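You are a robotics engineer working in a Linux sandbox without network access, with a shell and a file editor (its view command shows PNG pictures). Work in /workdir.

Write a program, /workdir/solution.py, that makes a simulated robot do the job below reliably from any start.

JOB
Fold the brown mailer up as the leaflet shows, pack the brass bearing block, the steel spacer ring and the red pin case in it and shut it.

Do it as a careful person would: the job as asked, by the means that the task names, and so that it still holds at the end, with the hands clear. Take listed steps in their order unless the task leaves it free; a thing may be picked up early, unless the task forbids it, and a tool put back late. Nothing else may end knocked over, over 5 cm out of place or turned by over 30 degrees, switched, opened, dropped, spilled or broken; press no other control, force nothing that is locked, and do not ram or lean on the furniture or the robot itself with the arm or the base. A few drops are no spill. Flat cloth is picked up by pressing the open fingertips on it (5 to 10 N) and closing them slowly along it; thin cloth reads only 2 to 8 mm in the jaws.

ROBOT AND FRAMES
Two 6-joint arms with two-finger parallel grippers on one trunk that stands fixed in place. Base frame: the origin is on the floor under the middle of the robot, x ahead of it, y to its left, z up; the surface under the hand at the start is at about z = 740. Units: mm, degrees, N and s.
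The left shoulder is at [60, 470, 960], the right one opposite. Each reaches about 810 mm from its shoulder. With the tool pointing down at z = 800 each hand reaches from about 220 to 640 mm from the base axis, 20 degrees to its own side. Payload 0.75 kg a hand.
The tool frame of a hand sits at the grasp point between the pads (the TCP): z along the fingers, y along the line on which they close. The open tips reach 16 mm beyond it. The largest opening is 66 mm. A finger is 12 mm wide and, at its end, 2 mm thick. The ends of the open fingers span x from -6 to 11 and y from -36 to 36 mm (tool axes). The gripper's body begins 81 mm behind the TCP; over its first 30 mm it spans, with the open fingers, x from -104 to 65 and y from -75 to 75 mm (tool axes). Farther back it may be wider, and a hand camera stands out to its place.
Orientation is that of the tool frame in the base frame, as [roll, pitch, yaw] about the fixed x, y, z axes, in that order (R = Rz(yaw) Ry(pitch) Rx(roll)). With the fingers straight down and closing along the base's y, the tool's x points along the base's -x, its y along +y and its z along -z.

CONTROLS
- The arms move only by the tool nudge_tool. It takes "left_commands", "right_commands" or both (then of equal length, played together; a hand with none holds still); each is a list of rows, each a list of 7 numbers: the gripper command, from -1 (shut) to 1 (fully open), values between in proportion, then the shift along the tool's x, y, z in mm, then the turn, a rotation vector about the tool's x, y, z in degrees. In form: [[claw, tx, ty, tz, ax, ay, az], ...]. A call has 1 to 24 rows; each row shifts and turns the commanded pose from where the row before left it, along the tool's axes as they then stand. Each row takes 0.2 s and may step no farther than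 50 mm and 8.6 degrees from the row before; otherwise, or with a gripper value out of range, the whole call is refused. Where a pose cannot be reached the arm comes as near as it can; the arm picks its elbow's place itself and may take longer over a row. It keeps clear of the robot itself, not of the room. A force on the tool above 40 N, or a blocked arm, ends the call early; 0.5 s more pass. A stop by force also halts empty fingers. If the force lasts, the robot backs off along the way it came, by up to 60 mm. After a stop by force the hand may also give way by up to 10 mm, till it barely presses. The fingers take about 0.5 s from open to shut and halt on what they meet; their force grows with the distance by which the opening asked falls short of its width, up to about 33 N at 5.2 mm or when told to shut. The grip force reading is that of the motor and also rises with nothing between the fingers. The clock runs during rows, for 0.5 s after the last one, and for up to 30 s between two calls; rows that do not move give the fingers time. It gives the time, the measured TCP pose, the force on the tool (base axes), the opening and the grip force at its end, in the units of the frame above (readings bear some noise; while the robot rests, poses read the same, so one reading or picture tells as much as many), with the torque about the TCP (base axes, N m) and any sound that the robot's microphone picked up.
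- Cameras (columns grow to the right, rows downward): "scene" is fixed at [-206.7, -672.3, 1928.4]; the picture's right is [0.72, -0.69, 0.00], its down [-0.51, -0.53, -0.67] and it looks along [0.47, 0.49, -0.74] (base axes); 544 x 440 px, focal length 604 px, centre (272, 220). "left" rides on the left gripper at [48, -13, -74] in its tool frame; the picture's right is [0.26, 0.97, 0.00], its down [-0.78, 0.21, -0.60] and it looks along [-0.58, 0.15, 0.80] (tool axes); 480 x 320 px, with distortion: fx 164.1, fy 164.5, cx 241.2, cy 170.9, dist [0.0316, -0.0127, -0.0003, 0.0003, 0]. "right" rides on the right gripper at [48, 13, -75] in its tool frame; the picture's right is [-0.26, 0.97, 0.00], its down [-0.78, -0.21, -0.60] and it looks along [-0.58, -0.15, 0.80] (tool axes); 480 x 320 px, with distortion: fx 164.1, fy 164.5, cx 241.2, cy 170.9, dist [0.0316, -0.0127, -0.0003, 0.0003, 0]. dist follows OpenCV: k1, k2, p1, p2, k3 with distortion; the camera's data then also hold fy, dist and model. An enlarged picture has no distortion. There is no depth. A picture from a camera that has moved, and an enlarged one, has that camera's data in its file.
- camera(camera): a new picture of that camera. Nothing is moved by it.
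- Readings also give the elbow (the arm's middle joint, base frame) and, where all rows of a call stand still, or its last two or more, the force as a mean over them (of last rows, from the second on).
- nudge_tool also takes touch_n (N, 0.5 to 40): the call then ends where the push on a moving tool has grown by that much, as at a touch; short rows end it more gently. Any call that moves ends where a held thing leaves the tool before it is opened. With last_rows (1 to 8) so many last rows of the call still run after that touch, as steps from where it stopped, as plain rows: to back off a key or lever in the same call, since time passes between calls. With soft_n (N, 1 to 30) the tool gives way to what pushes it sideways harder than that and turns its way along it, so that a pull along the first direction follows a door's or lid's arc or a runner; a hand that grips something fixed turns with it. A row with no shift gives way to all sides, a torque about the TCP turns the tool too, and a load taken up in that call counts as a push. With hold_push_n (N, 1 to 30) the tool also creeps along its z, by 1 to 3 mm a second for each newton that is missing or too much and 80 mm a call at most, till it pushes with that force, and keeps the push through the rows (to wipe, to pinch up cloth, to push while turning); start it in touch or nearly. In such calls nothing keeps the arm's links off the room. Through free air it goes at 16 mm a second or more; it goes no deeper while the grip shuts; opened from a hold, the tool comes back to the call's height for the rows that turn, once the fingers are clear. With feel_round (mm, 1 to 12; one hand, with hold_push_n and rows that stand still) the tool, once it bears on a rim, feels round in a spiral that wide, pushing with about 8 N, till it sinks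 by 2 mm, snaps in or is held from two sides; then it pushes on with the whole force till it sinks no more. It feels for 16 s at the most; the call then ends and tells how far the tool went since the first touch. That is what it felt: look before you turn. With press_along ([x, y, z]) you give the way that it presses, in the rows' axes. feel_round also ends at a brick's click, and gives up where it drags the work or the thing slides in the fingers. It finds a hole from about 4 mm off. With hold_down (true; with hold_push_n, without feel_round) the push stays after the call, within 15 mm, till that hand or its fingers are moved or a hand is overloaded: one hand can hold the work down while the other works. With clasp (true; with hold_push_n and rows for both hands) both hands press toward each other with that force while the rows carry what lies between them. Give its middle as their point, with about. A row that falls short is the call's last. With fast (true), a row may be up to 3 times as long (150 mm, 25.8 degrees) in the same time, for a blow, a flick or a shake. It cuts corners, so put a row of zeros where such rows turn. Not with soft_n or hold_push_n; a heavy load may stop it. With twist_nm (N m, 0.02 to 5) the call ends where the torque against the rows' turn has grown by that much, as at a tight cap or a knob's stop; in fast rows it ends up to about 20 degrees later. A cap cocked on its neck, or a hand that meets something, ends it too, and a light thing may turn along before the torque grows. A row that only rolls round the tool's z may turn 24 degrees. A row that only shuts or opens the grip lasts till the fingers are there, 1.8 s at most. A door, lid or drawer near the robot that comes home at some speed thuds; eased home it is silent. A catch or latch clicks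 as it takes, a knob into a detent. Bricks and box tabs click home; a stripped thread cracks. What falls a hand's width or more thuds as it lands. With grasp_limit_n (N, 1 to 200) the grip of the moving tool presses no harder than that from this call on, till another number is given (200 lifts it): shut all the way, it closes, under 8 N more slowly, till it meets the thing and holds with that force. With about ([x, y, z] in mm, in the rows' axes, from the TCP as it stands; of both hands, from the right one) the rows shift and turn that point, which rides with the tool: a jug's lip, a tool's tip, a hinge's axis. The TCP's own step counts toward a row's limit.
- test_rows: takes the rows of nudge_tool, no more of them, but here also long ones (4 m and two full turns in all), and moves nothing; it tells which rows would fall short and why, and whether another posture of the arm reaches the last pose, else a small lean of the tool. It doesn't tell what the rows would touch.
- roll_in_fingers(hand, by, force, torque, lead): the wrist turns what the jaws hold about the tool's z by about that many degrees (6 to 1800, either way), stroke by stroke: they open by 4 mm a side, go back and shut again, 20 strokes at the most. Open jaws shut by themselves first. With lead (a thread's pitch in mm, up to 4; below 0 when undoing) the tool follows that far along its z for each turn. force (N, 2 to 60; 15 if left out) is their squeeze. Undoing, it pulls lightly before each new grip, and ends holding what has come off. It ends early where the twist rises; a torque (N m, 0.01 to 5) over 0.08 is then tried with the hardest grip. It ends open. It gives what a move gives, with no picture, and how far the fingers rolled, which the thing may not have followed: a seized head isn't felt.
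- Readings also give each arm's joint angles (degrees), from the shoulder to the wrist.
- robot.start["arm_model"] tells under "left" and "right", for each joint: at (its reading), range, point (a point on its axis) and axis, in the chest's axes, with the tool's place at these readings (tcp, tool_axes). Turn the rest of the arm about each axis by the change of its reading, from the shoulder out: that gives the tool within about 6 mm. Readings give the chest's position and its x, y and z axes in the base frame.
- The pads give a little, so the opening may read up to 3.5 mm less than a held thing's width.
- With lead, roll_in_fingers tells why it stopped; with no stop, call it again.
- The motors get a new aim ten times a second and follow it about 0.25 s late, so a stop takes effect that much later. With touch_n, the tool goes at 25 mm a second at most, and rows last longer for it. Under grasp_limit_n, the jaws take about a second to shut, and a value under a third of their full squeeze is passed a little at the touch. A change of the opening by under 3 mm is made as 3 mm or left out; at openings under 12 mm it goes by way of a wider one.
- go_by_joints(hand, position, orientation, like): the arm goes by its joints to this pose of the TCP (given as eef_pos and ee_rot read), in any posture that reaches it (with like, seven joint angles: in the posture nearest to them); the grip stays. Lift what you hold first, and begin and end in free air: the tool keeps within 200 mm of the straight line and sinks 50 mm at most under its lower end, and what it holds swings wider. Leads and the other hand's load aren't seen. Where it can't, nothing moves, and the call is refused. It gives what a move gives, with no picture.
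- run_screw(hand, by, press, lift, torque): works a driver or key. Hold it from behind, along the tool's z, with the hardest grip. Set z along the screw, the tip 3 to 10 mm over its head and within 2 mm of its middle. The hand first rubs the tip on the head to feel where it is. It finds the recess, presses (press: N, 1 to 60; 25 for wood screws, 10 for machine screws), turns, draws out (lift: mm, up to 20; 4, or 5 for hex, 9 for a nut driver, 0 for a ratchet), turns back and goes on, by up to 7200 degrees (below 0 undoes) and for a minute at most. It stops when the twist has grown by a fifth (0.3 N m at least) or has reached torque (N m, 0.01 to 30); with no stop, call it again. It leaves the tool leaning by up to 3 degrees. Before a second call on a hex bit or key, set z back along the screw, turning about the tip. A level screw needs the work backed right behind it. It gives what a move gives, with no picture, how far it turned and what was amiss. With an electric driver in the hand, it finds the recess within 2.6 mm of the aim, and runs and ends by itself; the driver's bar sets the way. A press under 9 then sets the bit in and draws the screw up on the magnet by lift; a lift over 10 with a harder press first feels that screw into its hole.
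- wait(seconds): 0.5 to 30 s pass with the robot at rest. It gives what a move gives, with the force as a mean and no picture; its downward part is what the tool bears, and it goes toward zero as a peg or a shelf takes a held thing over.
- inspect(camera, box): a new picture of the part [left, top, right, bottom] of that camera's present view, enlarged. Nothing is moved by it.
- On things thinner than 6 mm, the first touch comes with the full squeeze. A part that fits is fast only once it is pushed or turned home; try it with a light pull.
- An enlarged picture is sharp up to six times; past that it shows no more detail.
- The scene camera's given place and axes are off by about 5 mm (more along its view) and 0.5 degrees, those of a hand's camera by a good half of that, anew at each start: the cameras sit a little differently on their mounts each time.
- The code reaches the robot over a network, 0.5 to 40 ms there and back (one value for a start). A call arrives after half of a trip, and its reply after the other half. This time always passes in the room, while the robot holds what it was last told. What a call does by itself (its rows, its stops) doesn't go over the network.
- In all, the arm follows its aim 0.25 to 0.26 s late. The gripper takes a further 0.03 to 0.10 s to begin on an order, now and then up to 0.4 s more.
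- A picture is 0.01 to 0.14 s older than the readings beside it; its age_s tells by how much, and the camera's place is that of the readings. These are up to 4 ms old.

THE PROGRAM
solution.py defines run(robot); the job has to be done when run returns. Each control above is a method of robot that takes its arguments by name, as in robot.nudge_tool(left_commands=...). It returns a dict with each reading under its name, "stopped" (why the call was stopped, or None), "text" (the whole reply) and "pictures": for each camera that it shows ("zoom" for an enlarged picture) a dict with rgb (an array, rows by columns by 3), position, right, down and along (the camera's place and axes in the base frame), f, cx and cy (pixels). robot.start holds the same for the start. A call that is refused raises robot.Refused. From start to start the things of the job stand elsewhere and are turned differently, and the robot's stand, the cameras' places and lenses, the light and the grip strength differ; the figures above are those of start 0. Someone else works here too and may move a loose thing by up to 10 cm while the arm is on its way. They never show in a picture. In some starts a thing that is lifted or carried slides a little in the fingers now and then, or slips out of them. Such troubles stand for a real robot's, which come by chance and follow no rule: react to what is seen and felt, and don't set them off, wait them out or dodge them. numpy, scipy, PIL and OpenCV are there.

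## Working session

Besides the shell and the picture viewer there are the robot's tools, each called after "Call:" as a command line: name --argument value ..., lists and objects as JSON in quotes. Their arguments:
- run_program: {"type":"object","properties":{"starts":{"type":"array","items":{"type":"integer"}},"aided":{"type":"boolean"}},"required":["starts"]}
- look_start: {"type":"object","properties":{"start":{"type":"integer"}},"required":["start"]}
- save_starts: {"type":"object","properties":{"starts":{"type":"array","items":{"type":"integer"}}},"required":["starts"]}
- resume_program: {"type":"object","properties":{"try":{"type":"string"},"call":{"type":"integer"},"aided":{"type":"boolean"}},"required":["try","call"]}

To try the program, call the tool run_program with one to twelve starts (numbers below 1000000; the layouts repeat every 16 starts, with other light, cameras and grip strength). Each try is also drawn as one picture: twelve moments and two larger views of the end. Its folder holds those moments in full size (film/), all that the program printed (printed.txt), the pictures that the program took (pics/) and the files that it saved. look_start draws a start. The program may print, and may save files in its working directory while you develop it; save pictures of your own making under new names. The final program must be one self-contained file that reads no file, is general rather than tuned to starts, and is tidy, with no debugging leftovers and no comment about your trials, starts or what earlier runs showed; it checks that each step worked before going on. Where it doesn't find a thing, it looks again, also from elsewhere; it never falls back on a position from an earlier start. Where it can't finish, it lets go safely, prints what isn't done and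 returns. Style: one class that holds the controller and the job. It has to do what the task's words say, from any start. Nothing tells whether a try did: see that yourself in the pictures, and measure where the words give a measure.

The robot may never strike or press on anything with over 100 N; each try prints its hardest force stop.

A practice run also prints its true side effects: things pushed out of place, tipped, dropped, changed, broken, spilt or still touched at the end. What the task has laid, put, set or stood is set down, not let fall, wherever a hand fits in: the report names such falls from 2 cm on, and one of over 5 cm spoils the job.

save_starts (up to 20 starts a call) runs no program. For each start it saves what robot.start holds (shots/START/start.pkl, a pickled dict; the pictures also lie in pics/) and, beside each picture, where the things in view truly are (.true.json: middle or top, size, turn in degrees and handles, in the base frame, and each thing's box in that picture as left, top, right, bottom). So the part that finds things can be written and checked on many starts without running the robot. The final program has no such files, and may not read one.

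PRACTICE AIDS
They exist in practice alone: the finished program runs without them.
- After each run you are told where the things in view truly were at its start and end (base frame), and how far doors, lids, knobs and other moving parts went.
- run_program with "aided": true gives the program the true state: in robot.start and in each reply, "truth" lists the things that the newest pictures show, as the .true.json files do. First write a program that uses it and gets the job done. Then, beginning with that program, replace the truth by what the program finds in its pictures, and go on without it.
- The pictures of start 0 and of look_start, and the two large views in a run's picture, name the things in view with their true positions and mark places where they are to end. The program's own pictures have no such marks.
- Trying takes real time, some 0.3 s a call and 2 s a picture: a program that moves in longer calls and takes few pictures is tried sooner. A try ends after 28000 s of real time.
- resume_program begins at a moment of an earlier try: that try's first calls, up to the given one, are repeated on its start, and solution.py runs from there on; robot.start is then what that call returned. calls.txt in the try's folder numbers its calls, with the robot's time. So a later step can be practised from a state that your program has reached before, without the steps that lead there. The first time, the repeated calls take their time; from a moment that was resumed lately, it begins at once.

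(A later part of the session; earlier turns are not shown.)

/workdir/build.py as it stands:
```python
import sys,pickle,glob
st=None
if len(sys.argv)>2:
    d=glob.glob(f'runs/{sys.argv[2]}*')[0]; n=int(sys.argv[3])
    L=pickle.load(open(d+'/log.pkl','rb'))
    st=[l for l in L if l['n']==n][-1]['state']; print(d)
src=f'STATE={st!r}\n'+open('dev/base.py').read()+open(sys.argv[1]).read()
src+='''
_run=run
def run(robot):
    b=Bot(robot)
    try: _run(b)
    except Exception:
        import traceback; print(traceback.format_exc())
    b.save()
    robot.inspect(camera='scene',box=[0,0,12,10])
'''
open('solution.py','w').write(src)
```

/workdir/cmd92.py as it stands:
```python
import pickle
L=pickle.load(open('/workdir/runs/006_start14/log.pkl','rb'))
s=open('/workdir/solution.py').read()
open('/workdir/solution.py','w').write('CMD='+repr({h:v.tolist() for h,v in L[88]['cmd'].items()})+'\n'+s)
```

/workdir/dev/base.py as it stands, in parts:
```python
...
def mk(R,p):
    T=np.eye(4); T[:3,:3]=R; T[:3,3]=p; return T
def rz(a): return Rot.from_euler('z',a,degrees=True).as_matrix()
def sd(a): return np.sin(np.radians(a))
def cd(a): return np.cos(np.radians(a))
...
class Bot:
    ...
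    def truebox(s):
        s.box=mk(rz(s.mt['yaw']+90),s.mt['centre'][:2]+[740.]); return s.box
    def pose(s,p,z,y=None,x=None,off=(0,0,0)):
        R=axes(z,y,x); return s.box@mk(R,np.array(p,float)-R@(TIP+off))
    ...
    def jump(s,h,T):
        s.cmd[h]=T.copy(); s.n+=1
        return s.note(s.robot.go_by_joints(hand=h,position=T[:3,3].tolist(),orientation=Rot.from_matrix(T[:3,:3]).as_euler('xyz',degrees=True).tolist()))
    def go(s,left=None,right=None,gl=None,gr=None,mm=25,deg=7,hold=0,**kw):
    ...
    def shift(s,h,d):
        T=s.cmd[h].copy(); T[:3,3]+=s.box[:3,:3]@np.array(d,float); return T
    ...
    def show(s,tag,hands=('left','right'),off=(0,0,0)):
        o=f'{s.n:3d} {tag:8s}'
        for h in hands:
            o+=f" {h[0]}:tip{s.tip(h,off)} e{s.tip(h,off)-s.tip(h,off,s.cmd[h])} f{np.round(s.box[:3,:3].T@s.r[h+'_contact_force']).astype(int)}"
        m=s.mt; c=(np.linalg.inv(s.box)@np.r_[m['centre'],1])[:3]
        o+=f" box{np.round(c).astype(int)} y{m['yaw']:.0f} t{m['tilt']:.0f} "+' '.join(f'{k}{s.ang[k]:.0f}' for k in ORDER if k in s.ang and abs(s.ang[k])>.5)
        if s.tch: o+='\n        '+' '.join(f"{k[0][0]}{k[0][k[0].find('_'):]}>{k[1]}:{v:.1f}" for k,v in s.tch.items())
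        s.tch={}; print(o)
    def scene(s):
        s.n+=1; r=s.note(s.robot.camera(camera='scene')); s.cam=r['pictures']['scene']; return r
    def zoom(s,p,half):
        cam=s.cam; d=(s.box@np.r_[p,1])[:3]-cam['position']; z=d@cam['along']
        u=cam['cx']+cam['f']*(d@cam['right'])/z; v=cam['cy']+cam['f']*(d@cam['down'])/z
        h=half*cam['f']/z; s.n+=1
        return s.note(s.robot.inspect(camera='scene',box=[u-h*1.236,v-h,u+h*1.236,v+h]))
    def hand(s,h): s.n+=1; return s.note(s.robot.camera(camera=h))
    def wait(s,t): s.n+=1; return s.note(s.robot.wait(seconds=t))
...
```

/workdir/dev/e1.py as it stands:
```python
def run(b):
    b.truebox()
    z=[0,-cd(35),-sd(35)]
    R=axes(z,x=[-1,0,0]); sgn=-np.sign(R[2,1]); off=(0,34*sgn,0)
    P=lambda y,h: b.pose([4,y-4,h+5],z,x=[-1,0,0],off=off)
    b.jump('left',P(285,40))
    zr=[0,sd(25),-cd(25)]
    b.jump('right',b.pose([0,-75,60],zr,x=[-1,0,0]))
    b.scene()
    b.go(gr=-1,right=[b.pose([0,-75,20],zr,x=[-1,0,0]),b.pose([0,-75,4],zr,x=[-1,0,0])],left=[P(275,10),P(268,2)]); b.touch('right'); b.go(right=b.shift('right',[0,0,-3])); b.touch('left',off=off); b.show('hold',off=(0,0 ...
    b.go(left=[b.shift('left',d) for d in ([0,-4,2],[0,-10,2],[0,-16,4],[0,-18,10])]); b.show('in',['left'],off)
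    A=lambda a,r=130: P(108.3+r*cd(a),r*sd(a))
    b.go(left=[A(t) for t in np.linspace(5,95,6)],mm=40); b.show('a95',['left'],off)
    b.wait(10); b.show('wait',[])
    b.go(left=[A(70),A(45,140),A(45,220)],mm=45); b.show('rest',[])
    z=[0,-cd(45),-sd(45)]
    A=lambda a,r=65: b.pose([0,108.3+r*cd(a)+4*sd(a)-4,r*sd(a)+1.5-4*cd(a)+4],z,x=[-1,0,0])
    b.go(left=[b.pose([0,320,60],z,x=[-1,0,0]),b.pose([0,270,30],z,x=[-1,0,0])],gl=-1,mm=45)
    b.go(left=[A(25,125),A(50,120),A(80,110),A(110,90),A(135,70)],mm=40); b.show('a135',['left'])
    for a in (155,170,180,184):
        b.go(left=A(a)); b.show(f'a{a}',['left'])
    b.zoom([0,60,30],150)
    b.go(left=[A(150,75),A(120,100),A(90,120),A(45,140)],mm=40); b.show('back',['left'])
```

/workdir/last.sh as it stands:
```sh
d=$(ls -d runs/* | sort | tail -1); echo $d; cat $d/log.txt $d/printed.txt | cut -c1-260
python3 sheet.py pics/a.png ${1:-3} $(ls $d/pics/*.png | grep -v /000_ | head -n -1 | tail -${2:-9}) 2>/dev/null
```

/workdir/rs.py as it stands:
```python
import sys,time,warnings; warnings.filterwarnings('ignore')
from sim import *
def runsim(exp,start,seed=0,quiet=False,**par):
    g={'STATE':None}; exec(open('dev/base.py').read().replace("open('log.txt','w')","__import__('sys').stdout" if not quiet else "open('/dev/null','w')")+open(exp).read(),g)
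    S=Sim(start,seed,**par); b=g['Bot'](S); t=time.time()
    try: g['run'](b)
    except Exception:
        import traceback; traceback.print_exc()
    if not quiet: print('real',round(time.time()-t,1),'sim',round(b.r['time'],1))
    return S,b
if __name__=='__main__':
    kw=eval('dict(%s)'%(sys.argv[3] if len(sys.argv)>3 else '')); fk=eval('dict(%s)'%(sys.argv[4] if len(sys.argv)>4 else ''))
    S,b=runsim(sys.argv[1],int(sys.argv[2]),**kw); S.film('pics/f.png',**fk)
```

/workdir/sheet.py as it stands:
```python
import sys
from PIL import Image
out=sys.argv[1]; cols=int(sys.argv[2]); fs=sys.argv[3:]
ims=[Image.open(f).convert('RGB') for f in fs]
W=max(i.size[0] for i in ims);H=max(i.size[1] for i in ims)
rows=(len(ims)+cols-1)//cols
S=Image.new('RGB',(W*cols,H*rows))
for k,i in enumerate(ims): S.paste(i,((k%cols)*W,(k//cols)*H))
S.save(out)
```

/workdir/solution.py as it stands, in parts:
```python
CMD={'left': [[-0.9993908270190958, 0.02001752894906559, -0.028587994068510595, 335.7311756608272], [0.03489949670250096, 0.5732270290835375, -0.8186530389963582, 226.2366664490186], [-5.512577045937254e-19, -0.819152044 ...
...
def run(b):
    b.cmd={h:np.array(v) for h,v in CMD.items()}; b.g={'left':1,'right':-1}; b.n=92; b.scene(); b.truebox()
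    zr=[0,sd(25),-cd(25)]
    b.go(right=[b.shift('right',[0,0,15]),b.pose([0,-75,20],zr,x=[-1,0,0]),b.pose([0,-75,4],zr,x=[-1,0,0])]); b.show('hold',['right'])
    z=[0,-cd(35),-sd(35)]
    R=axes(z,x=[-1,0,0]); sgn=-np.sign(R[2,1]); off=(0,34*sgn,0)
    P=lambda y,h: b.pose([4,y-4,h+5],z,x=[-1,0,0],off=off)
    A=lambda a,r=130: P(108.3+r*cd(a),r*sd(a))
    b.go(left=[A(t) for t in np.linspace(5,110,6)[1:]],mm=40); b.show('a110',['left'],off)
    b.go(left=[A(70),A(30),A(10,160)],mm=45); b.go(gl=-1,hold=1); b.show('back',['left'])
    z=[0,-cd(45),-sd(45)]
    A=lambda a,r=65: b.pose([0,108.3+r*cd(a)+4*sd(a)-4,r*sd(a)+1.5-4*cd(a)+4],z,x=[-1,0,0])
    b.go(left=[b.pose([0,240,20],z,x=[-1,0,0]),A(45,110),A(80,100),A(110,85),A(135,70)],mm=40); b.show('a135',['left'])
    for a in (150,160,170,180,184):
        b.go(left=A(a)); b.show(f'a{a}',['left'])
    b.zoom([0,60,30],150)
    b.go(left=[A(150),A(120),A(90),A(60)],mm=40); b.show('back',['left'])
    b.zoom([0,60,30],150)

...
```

View /workdir/pics/f.png

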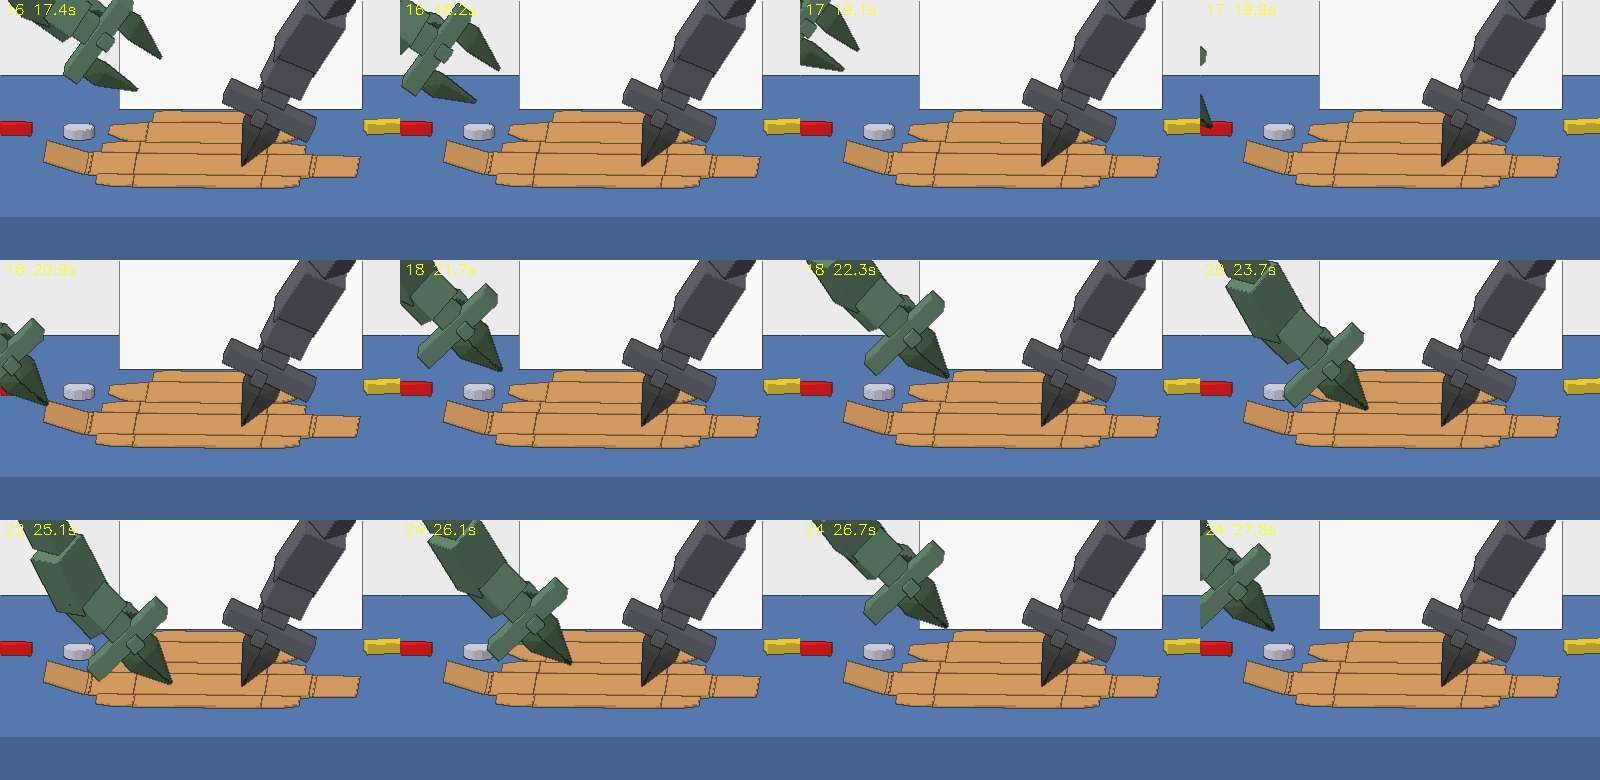

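```bash
cd /workdir && python3 - <<'E'
s=open('dev/e1.py').read()
a=s.index("    b.truebox()"); c=s.index("    z=[0,-cd(35)")
s=s[:a]+"    b.cmd={h:np.array(v) for h,v in CMD.items()}; b.g={'left':1,'right':-1}; b.n=92; b.scene(); b.truebox()\n"+s[c:]
a=s.index("    b.jump('left'"); c=s.index("    A=lambda a,r=130")
s=s[:a]+"""    zr=[0,sd(25),-cd(25)]
    b.go(right=[b.shift('right',[0,0,15]),b.pose([0,-75,20],zr,x=[-1,0,0]),b.pose([0,-75,1],zr,x=[-1,0,0])]); b.show('hold',['right'])
"""+s[c:]
s=s.replace("b.wait(10)","b.wait(1); b.show('w1',[]); b.wait(6)")
open('dev/e1.py','w').write(s)
E
python3 build.py dev/e1.py; python3 cmd92.py
```

```text
(no output)
```

Call:
resume_program --try "006_start14" --call 92 --aided true

```text
start 14: the program ran to its end; ended at 94 s after 15 calls; force stops 1, the hardest at 40 N; side effects: none; picture: runs/010_start14/film.png
truly, at the start (base frame, mm): brown mailer middle [320.0, -9.0, 741.0], turned -92.0 degrees; brass bearing block middle [547.0, -320.0, 748.0], turned 101.0 degrees; brown mailer inside top [324.0, -9.0, 743.0], turned -92.0 degrees; steel spacer ring middle [512.0, 187.0, 748.0], turned -93.0 degrees; red pin case middle [531.0, 311.0, 749.0], turned 82.0 degrees; brown mailer left inner wall middle [327.0, 215.0, 741.0], turned to 0.0 degrees (shut 90.0, open 0.0); brown mailer left wall top middle [326.0, 176.0, 741.0], turned to 0.0 degrees (shut 90.0, open 0.0); brown mailer left outer wall middle [325.0, 136.0, 741.0], turned to 0.0 degrees (shut 90.0, open 0.0); brown mailer left back ear middle [426.0, 123.0, 741.0], turned to 0.0 degrees (shut 90.0, open 0.0); brown mailer left front ear middle [223.0, 129.0, 741.0], turned to -0.0 degrees (shut 90.0, open 0.0); brown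 mailer left lid wing middle [529.0, 109.0, 741.0], turned to 0.0 degrees (shut 90.0, open 0.0); brown mailer right outer wall middle [316.0, -154.0, 741.0], turned to -0.0 degrees (shut 90.0, open 0.0); brown mailer right wall top middle [315.0, -194.0, 741.0], turned to 0.0 degrees (shut 90.0, open 0.0); brown mailer right back ear middle [418.0, -147.0, 741.0], turned to 0.0 degrees (shut 90.0, open 0.0); brown mailer back wall middle [423.0, -12.0, 741.0], turned to -0.0 degrees (shut 90.0, open 0.0); brown mailer right inner wall middle [314.0, -233.0, 741.0], turned to 0.0 degrees (shut 90.0, open 0.0)
truly, at the end (base frame, mm): brown mailer middle [329.0, -43.0, 741.0], turned -91.0 degrees; brass bearing block middle [547.0, -320.0, 748.0], turned 101.0 degrees; brown mailer inside top [333.0, -43.0, 743.0], turned -91.0 degrees; steel spacer ring middle [512.0, 187.0, 748.0], turned -93.0 degrees; red pin case middle [531.0, 311.0, 749.0], turned 82.0 degrees; brown mailer right outer wall middle [327.0, -188.0, 742.0], turned to 0.0 degrees (shut 90.0, open 0.0); brown mailer front wall middle [226.0, -42.0, 742.0], turned to 0.1 degrees (shut 90.0, open 0.0); brown mailer left inner wall middle [330.0, 89.0, 855.0], turned to 0.4 degrees (shut 90.0, open 0.0); brown mailer back wall middle [432.0, -44.0, 741.0], turned to -0.0 degrees (shut 90.0, open 0.0); brown mailer right front ear middle [226.0, -177.0, 742.0], turned to 0.4 degrees (shut 90.0, open 0.0); brown mailer left wall top middle [330.0, 81.0, 816.0], turned to 0.4 degrees (shut 90.0, open 0.0); brown mailer right wall top middle [327.0, -228.0, 742.0], turned to 0.0 degrees (shut 90.0, open 0.0); brown mailer right back ear middle [429.0, -179.0, 742.0], turned to 0.4 degrees (shut 90.0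, open 0.0); brown mailer left outer wall middle [330.0, 73.0, 777.0], turned to 77.9 degrees (shut 90.0, open 0.0); brown mailer right inner wall middle [327.0, -267.0, 742.0], turned to -0.0 degrees (shut 90.0, open 0.0); brown mailer left front ear middle [229.0, 93.0, 742.0], turned to 0.3 degrees (shut 90.0, open 0.0)
truly, parts that move: brown mailer left inner wall turns from 90 (shut) to 0 (open) degrees: 0 at the start, 0 to 5.7 on the way, 0.4 at the end; brown mailer left wall top turns from 90 (shut) to 0 (open) degrees: 0 at the start, 0 to 6.5 on the way, 0.4 at the end; brown mailer left outer wall turns from 90 (shut) to 0 (open) degrees: 0 at the start, 0 to 143 on the way, 77.9 at the end; brown mailer left back ear turns from 90 (shut) to 0 (open) degrees: 0 at the start, 0 to 0.6 on the way, 0.6 at the end; brown mailer left front ear turns from 90 (shut) to 0 (open) degrees: -0 at the start, -0 to 0.3 on the way, 0.3 at the end; brown mailer left lid wing turns from 90 (shut) to 0 (open) degrees: 0 at the start, 0 to 0 on the way, 0 at the end; brown mailer right outer wall turns from 90 (shut) to 0 (open) degrees: -0 at the start, -0 to 0.2 on the way, 0 at the end; brown mailer right wall top turns from 90 (shut) to 0 (open) degrees: 0 at the start, 0 to 0 on the way, 0 at the end
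```

```bash
cd /workdir; bash last.sh
```

```text
runs/010_start14
 94 hold     r:tip[ -2.7 -73.    2.8] e[-2.7  2.   1.8] f[-1 -1 12] box[ 0 -1  1] y-92 t0 lO5 lT2 lI2
 95 a95      l:tip[ -0.6  99.3 125.6] e[-4.6  6.3 -8.9] f[-5  6  2] box[1 0 1] y-92 t0 lO90 lT6 lI6
 96 w1       box[1 0 1] y-92 t0 lO90 lT6 lI6
 97 wait     box[1 0 1] y-92 t0 lO91 lT6 lI5
 98 rest     box[1 0 1] y-92 t0 lO49 lT1 lI1
100 a135     l:tip[-1.5 62.2 52.8] e[-1.5  4.6 -5.1] f[-3  5  4] box[1 0 1] y-92 t0 lO133 lT1 lI1
101 a155     l:tip[ 3.7 51.9 42.5] e[3.7 4.8 5.9] f[-10  21  24] box[ 4 -4  1] y-92 t0 lO143 lT1 lI1
STOPPED stopped in row 1 (left hand): the force on the tool passed its limit at 40 N (the readings
102 a170     l:tip[ 9.9 45.6 46. ] e[0. 0. 0.] f[ 4 -4  0] box[ 10 -13   1] y-93 t0 lO140 lT1 lI1
103 a180     l:tip[13.7 34.2 42.7] e[13.7 -5.1 33.2] f[-8 14 31] box[ 14 -23   2] y-93 t0 lbe1 lO143 lT1 lI1
104 a184     l:tip[14.8 31.3 42.6] e[14.8 -7.8 37.6] f[-8 14 35] box[ 15 -24   1] y-93 t0 lbe1 lO143 lT1 lI1
106 back     l:tip[ -0.3 205.4  98.6] e[-0.3 -0.7 -3. ] f[ 6 -4 -4] box[  9 -35   1] y-91 t0 lO78
```

```bash
cd /workdir
cat > dev/e2.py <<'E'
def run(b):
    rng=np.random.default_rng(int(b.mt['centre'][0])); b.box=mk(np.eye(3),[0,0,740.]); pics=[]
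    b.jump('left',b.pose([300,500,280],[0,0,-1],x=[-1,0,0])); b.jump('right',b.pose([300,-500,280],[0,0,-1],x=[-1,0,0])); b.scene()
    c=np.array(b.mt['centre'][:2]+[0.]); b.zoom(c+[90,0,0],290)
    for k in range(16):
        W={}
        for h,s in (('left',1),('right',-1)):
            e=rng.uniform(35,85); az=rng.uniform(-35,25); ro=rng.uniform(-25,25)
            z=np.array([cd(e)*sd(az)*-1,-s*cd(e)*cd(az),-sd(e)])
            T=b.pose([rng.uniform(320,450),s*rng.uniform(110,260),rng.uniform(75,150)],z,x=[-1,0,0]); T[:3,:3]=T[:3,:3]@rz(ro); W[h]=T
        b.go(**W,mm=40,deg=8); b.go(**{h:b.shift(h,rng.normal(0,9,3)) for h in W})
        if k<12: b.hand('left'); b.hand('right')
E
python3 rs.py dev/e2.py 14 "" "n=4" ; python3 build.py dev/e2.py
```

```text
real 3.2 sim 40.3
```

Call:
run_program --starts '[14,21,43]' --aided true

```text
start 14: the program ran to its end; ended at 44 s after 61 calls; force stops 0; side effects: none; picture: runs/011_start14/film.png
truly, at the start (base frame, mm): brown mailer middle [320.0, -9.0, 741.0], turned -92.0 degrees; brass bearing block middle [547.0, -320.0, 748.0], turned 101.0 degrees; brown mailer inside top [324.0, -9.0, 743.0], turned -92.0 degrees; steel spacer ring middle [512.0, 187.0, 748.0], turned -93.0 degrees; red pin case middle [531.0, 311.0, 749.0], turned 82.0 degrees; brown mailer left inner wall middle [327.0, 215.0, 741.0], turned to 0.0 degrees (shut 90.0, open 0.0); brown mailer left wall top middle [326.0, 176.0, 741.0], turned to 0.0 degrees (shut 90.0, open 0.0); brown mailer left outer wall middle [325.0, 136.0, 741.0], turned to 0.0 degrees (shut 90.0, open 0.0); brown mailer left back ear middle [426.0, 123.0, 741.0], turned to 0.0 degrees (shut 90.0, open 0.0); brown mailer left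 front ear middle [223.0, 129.0, 741.0], turned to -0.0 degrees (shut 90.0, open 0.0); brown mailer left lid wing middle [529.0, 109.0, 741.0], turned to 0.0 degrees (shut 90.0, open 0.0); brown mailer right outer wall middle [316.0, -154.0, 741.0], turned to -0.0 degrees (shut 90.0, open 0.0); brown mailer right wall top middle [315.0, -194.0, 741.0], turned to 0.0 degrees (shut 90.0, open 0.0); brown mailer right back ear middle [418.0, -147.0, 741.0], turned to 0.0 degrees (shut 90.0, open 0.0); brown mailer back wall middle [423.0, -12.0, 741.0], turned to -0.0 degrees (shut 90.0, open 0.0); brown mailer right inner wall middle [314.0, -233.0, 741.0], turned to 0.0 degrees (shut 90.0, open 0.0)
truly, at the end (base frame, mm): brown mailer middle [320.0, -9.0, 741.0], turned -92.0 degrees; brass bearing block middle [547.0, -320.0, 748.0], turned 101.0 degrees; brown mailer inside top [324.0, -9.0, 743.0], turned -92.0 degrees; steel spacer ring middle [512.0, 187.0, 748.0], turned -93.0 degrees; red pin case middle [531.0, 311.0, 749.0], turned 82.0 degrees; brown mailer right back ear middle [418.0, -147.0, 741.0], turned to 0.0 degrees (shut 90.0, open 0.0); brown mailer left inner wall middle [327.0, 215.0, 741.0], turned to 0.0 degrees (shut 90.0, open 0.0); brown mailer left back ear middle [426.0, 123.0, 741.0], turned to 0.0 degrees (shut 90.0, open 0.0); brown mailer left wall top middle [326.0, 176.0, 741.0], turned to 0.0 degrees (shut 90.0, open 0.0); brown mailer right inner wall middle [314.0, -233.0, 741.0], turned to 0.0 degrees (shut 90.0, open 0.0); brown mailer right lid wing middle [522.0, -140.0, 741.0], turned to 0.0 degrees (shut 90.0, open 0.0); brown mailer right wall top middle [315.0, -194.0, 741.0], turned to 0.0 degrees (shut 90.0, open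 0.0); brown mailer left lid wing middle [529.0, 109.0, 741.0], turned to 0.0 degrees (shut 90.0, open 0.0); brown mailer right outer wall middle [316.0, -154.0, 741.0], turned to -0.0 degrees (shut 90.0, open 0.0); brown mailer left outer wall middle [325.0, 136.0, 741.0], turned to 0.0 degrees (shut 90.0, open 0.0); brown mailer back wall middle [423.0, -12.0, 741.0], turned to -0.0 degrees (shut 90.0, open 0.0)
truly, parts that move: brown mailer left inner wall turns from 90 (shut) to 0 (open) degrees: 0 at the start, 0 to 0 on the way, 0 at the end; brown mailer left wall top turns from 90 (shut) to 0 (open) degrees: 0 at the start, 0 to 0 on the way, 0 at the end; brown mailer left outer wall turns from 90 (shut) to 0 (open) degrees: 0 at the start, 0 to 0 on the way, 0 at the end; brown mailer left back ear turns from 90 (shut) to 0 (open) degrees: 0 at the start, 0 to 0 on the way, 0 at the end; brown mailer left front ear turns from 90 (shut) to 0 (open) degrees: -0 at the start, -0 to -0 on the way, -0 at the end; brown mailer left lid wing turns from 90 (shut) to 0 (open) degrees: 0 at the start, 0 to 0 on the way, 0 at the end; brown mailer right outer wall turns from 90 (shut) to 0 (open) degrees: -0 at the start, -0 to -0 on the way, -0 at the end; brown mailer right wall top turns from 90 (shut) to 0 (open) degrees: 0 at the start, 0 to 0 on the way, 0 at the end

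start 21: the program ran to its end; ended at 42 s after 61 calls; force stops 0; side effects: none; picture: runs/011_start21/film.png
truly, at the start (base frame, mm): brown mailer middle [300.0, 20.0, 741.0], turned -103.0 degrees; brass bearing block middle [579.0, -313.0, 748.0], turned -106.0 degrees; brown mailer inside top [304.0, 19.0, 743.0], turned -103.0 degrees; steel spacer ring middle [508.0, 331.0, 748.0], turned 115.0 degrees; red pin case middle [579.0, 226.0, 749.0], turned 107.0 degrees; brown mailer left wall top middle [341.0, 200.0, 741.0], turned to 0.0 degrees (shut 90.0, open 0.0); brown mailer left outer wall middle [332.0, 161.0, 741.0], turned to 0.0 degrees (shut 90.0, open 0.0); brown mailer left inner wall middle [349.0, 238.0, 741.0], turned to 0.0 degrees (shut 90.0, open 0.0); brown mailer left back ear middle [429.0, 129.0, 741.0], turned to 0.0 degrees (shut 90.0, open 0.0); brown mailer left front ear middle [231.0, 174.0, 741.0], turned to -0.0 degrees (shut 90.0, open 0.0); brown mailer left lid wing middle [527.0, 96.0, 741.0], turned to 0.0 degrees (shut 90.0, open 0.0); brown mailer right back ear middle [369.0, -134.0, 741.0], turned to 0.0 degrees (shut 90.0, open 0.0); brown mailer back wall middle [400.0, -3.0, 741.0], turned to -0.0 degrees (shut 90.0, open 0.0); brown mailer right outer wall middle [268.0, -122.0, 741.0], turned to -0.0 degrees (shut 90.0, open 0.0); brown mailer right wall top middle [259.0, -160.0, 741.0], turned to 0.0 degrees (shut 90.0, open 0.0); brown mailer right inner wall middle [250.0, -199.0, 741.0], turned to 0.0 degrees (shut 90.0, open 0.0)
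truly, at the end (base frame, mm): brown mailer middle [300.0, 20.0, 741.0], turned -103.0 degrees; brass bearing block middle [579.0, -313.0, 748.0], turned -106.0 degrees; brown mailer inside top [304.0, 19.0, 743.0], turned -103.0 degrees; steel spacer ring middle [508.0, 331.0, 748.0], turned 115.0 degrees; red pin case middle [579.0, 226.0, 749.0], turned 107.0 degrees; brown mailer left back ear middle [429.0, 129.0, 741.0], turned to 0.0 degrees (shut 90.0, open 0.0); brown mailer left lid wing middle [527.0, 96.0, 741.0], turned to 0.0 degrees (shut 90.0, open 0.0); brown mailer right inner wall middle [250.0, -199.0, 741.0], turned to 0.0 degrees (shut 90.0, open 0.0); brown mailer left outer wall middle [332.0, 161.0, 741.0], turned to 0.0 degrees (shut 90.0, open 0.0); brown mailer right wall top middle [259.0, -160.0, 741.0], turned to 0.0 degrees (shut 90.0, open 0.0); brown mailer right back ear middle [369.0, -134.0, 741.0], turned to 0.0 degrees (shut 90.0, open 0.0); brown mailer left wall top middle [341.0, 200.0, 741.0], turned to 0.0 degrees (shut 90.0, open 0.0); brown mailer right outer wall middle [268.0, -122.0, 741.0], turned to -0.0 degrees (shut 90.0, open 0.0); brown mailer left inner wall middle [349.0, 238.0, 741.0], turned to 0.0 degrees (shut 90.0, open 0.0); brown mailer back wall middle [400.0, -3.0, 741.0], turned to -0.0 degrees (shut 90.0, open 0.0); brown mailer lid middle [499.0, -26.0, 741.0], turned to -0.0 degrees (shut 90.0, open 0.0)
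truly, parts that move: brown mailer left wall top turns from 90 (shut) to 0 (open) degrees: 0 at the start, 0 to 0 on the way, 0 at the end; brown mailer left outer wall turns from 90 (shut) to 0 (open) degrees: 0 at the start, 0 to 0 on the way, 0 at the end; brown mailer left inner wall turns from 90 (shut) to 0 (open) degrees: 0 at the start, 0 to 0 on the way, 0 at the end; brown mailer left back ear turns from 90 (shut) to 0 (open) degrees: 0 at the start, 0 to 0 on the way, 0 at the end; brown mailer left front ear turns from 90 (shut) to 0 (open) degrees: -0 at the start, -0 to -0 on the way, -0 at the end; brown mailer left lid wing turns from 90 (shut) to 0 (open) degrees: 0 at the start, 0 to 0 on the way, 0 at the end; brown mailer right back ear turns from 90 (shut) to 0 (open) degrees: 0 at the start, 0 to 0 on the way, 0 at the end; brown mailer back wall turns from 90 (shut) to 0 (open) degrees: -0 at the start, -0 to -0 on the way, -0 at the end

start 43: the program ran to its end; ended at 42 s after 61 calls; force stops 0; side effects: none; picture: runs/011_start43/film.png
truly, at the start (base frame, mm): brown mailer middle [305.0, 45.0, 741.0], turned -92.0 degrees; brass bearing block middle [540.0, -294.0, 748.0], turned -170.0 degrees; brown mailer inside top [309.0, 45.0, 743.0], turned -92.0 degrees; steel spacer ring middle [427.0, 271.0, 748.0], turned 80.0 degrees; red pin case middle [559.0, 289.0, 749.0], turned 139.0 degrees; brown mailer right back ear middle [402.0, -93.0, 741.0], turned to 0.0 degrees (shut 90.0, open 0.0); brown mailer right wall top middle [299.0, -139.0, 741.0], turned to 0.0 degrees (shut 90.0, open 0.0); brown mailer right inner wall middle [298.0, -179.0, 741.0], turned to 0.0 degrees (shut 90.0, open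 0.0); brown mailer right outer wall middle [300.0, -99.0, 741.0], turned to -0.0 degrees (shut 90.0, open 0.0); brown mailer right lid wing middle [506.0, -86.0, 741.0], turned to 0.0 degrees (shut 90.0, open 0.0); brown mailer left inner wall middle [313.0, 269.0, 741.0], turned to 0.0 degrees (shut 90.0, open 0.0); brown mailer left back ear middle [411.0, 177.0, 741.0], turned to 0.0 degrees (shut 90.0, open 0.0); brown mailer left wall top middle [311.0, 230.0, 741.0], turned to 0.0 degrees (shut 90.0, open 0.0); brown mailer left lid wing middle [514.0, 163.0, 741.0], turned to 0.0 degrees (shut 90.0, open 0.0); brown mailer back wall middle [408.0, 42.0, 741.0], turned to -0.0 degrees (shut 90.0, open 0.0); brown mailer left outer wall middle [310.0, 190.0, 741.0], turned to 0.0 degrees (shut 90.0, open 0.0)
truly, at the end (base frame, mm): brown mailer middle [305.0, 45.0, 741.0], turned -92.0 degrees; brass bearing block middle [540.0, -294.0, 748.0], turned -170.0 degrees; brown mailer inside top [309.0, 45.0, 743.0], turned -92.0 degrees; steel spacer ring middle [427.0, 271.0, 748.0], turned 80.0 degrees; red pin case middle [559.0, 289.0, 749.0], turned 139.0 degrees; brown mailer left back ear middle [411.0, 177.0, 741.0], turned to 0.0 degrees (shut 90.0, open 0.0); brown mailer right inner wall middle [298.0, -179.0, 741.0], turned to 0.0 degrees (shut 90.0, open 0.0); brown mailer left wall top middle [311.0, 230.0, 741.0], turned to 0.0 degrees (shut 90.0, open 0.0); brown mailer left outer wall middle [310.0, 190.0, 741.0], turned to 0.0 degrees (shut 90.0, open 0.0); brown mailer left lid wing middle [514.0, 163.0, 741.0], turned to 0.0 degrees (shut 90.0, open 0.0); brown mailer left inner wall middle [313.0, 269.0, 741.0], turned to 0.0 degrees (shut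 90.0, open 0.0); brown mailer right wall top middle [299.0, -139.0, 741.0], turned to 0.0 degrees (shut 90.0, open 0.0); brown mailer right outer wall middle [300.0, -99.0, 741.0], turned to -0.0 degrees (shut 90.0, open 0.0); brown mailer back wall middle [408.0, 42.0, 741.0], turned to -0.0 degrees (shut 90.0, open 0.0); brown mailer right back ear middle [402.0, -93.0, 741.0], turned to 0.0 degrees (shut 90.0, open 0.0); brown mailer lid middle [509.0, 39.0, 741.0], turned to -0.0 degrees (shut 90.0, open 0.0)
truly, parts that move: brown mailer right back ear turns from 90 (shut) to 0 (open) degrees: 0 at the start, 0 to 0 on the way, 0 at the end; brown mailer right wall top turns from 90 (shut) to 0 (open) degrees: 0 at the start, 0 to 0 on the way, 0 at the end; brown mailer right inner wall turns from 90 (shut) to 0 (open) degrees: 0 at the start, 0 to 0 on the way, 0 at the end; brown mailer right outer wall turns from 90 (shut) to 0 (open) degrees: -0 at the start, -0 to -0 on the way, -0 at the end; brown mailer right lid wing turns from 90 (shut) to 0 (open) degrees: 0 at the start, 0 to 0 on the way, 0 at the end; brown mailer left inner wall turns from 90 (shut) to 0 (open) degrees: 0 at the start, 0 to 0 on the way, 0 at the end; brown mailer left back ear turns from 90 (shut) to 0 (open) degrees: 0 at the start, 0 to 0 on the way, 0 at the end; brown mailer left wall top turns from 90 (shut) to 0 (open) degrees: 0 at the start, 0 to 0 on the way, 0 at the end
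```

```bash
cd /workdir; bash last.sh 4 16
```

```text
runs/011_start43
```

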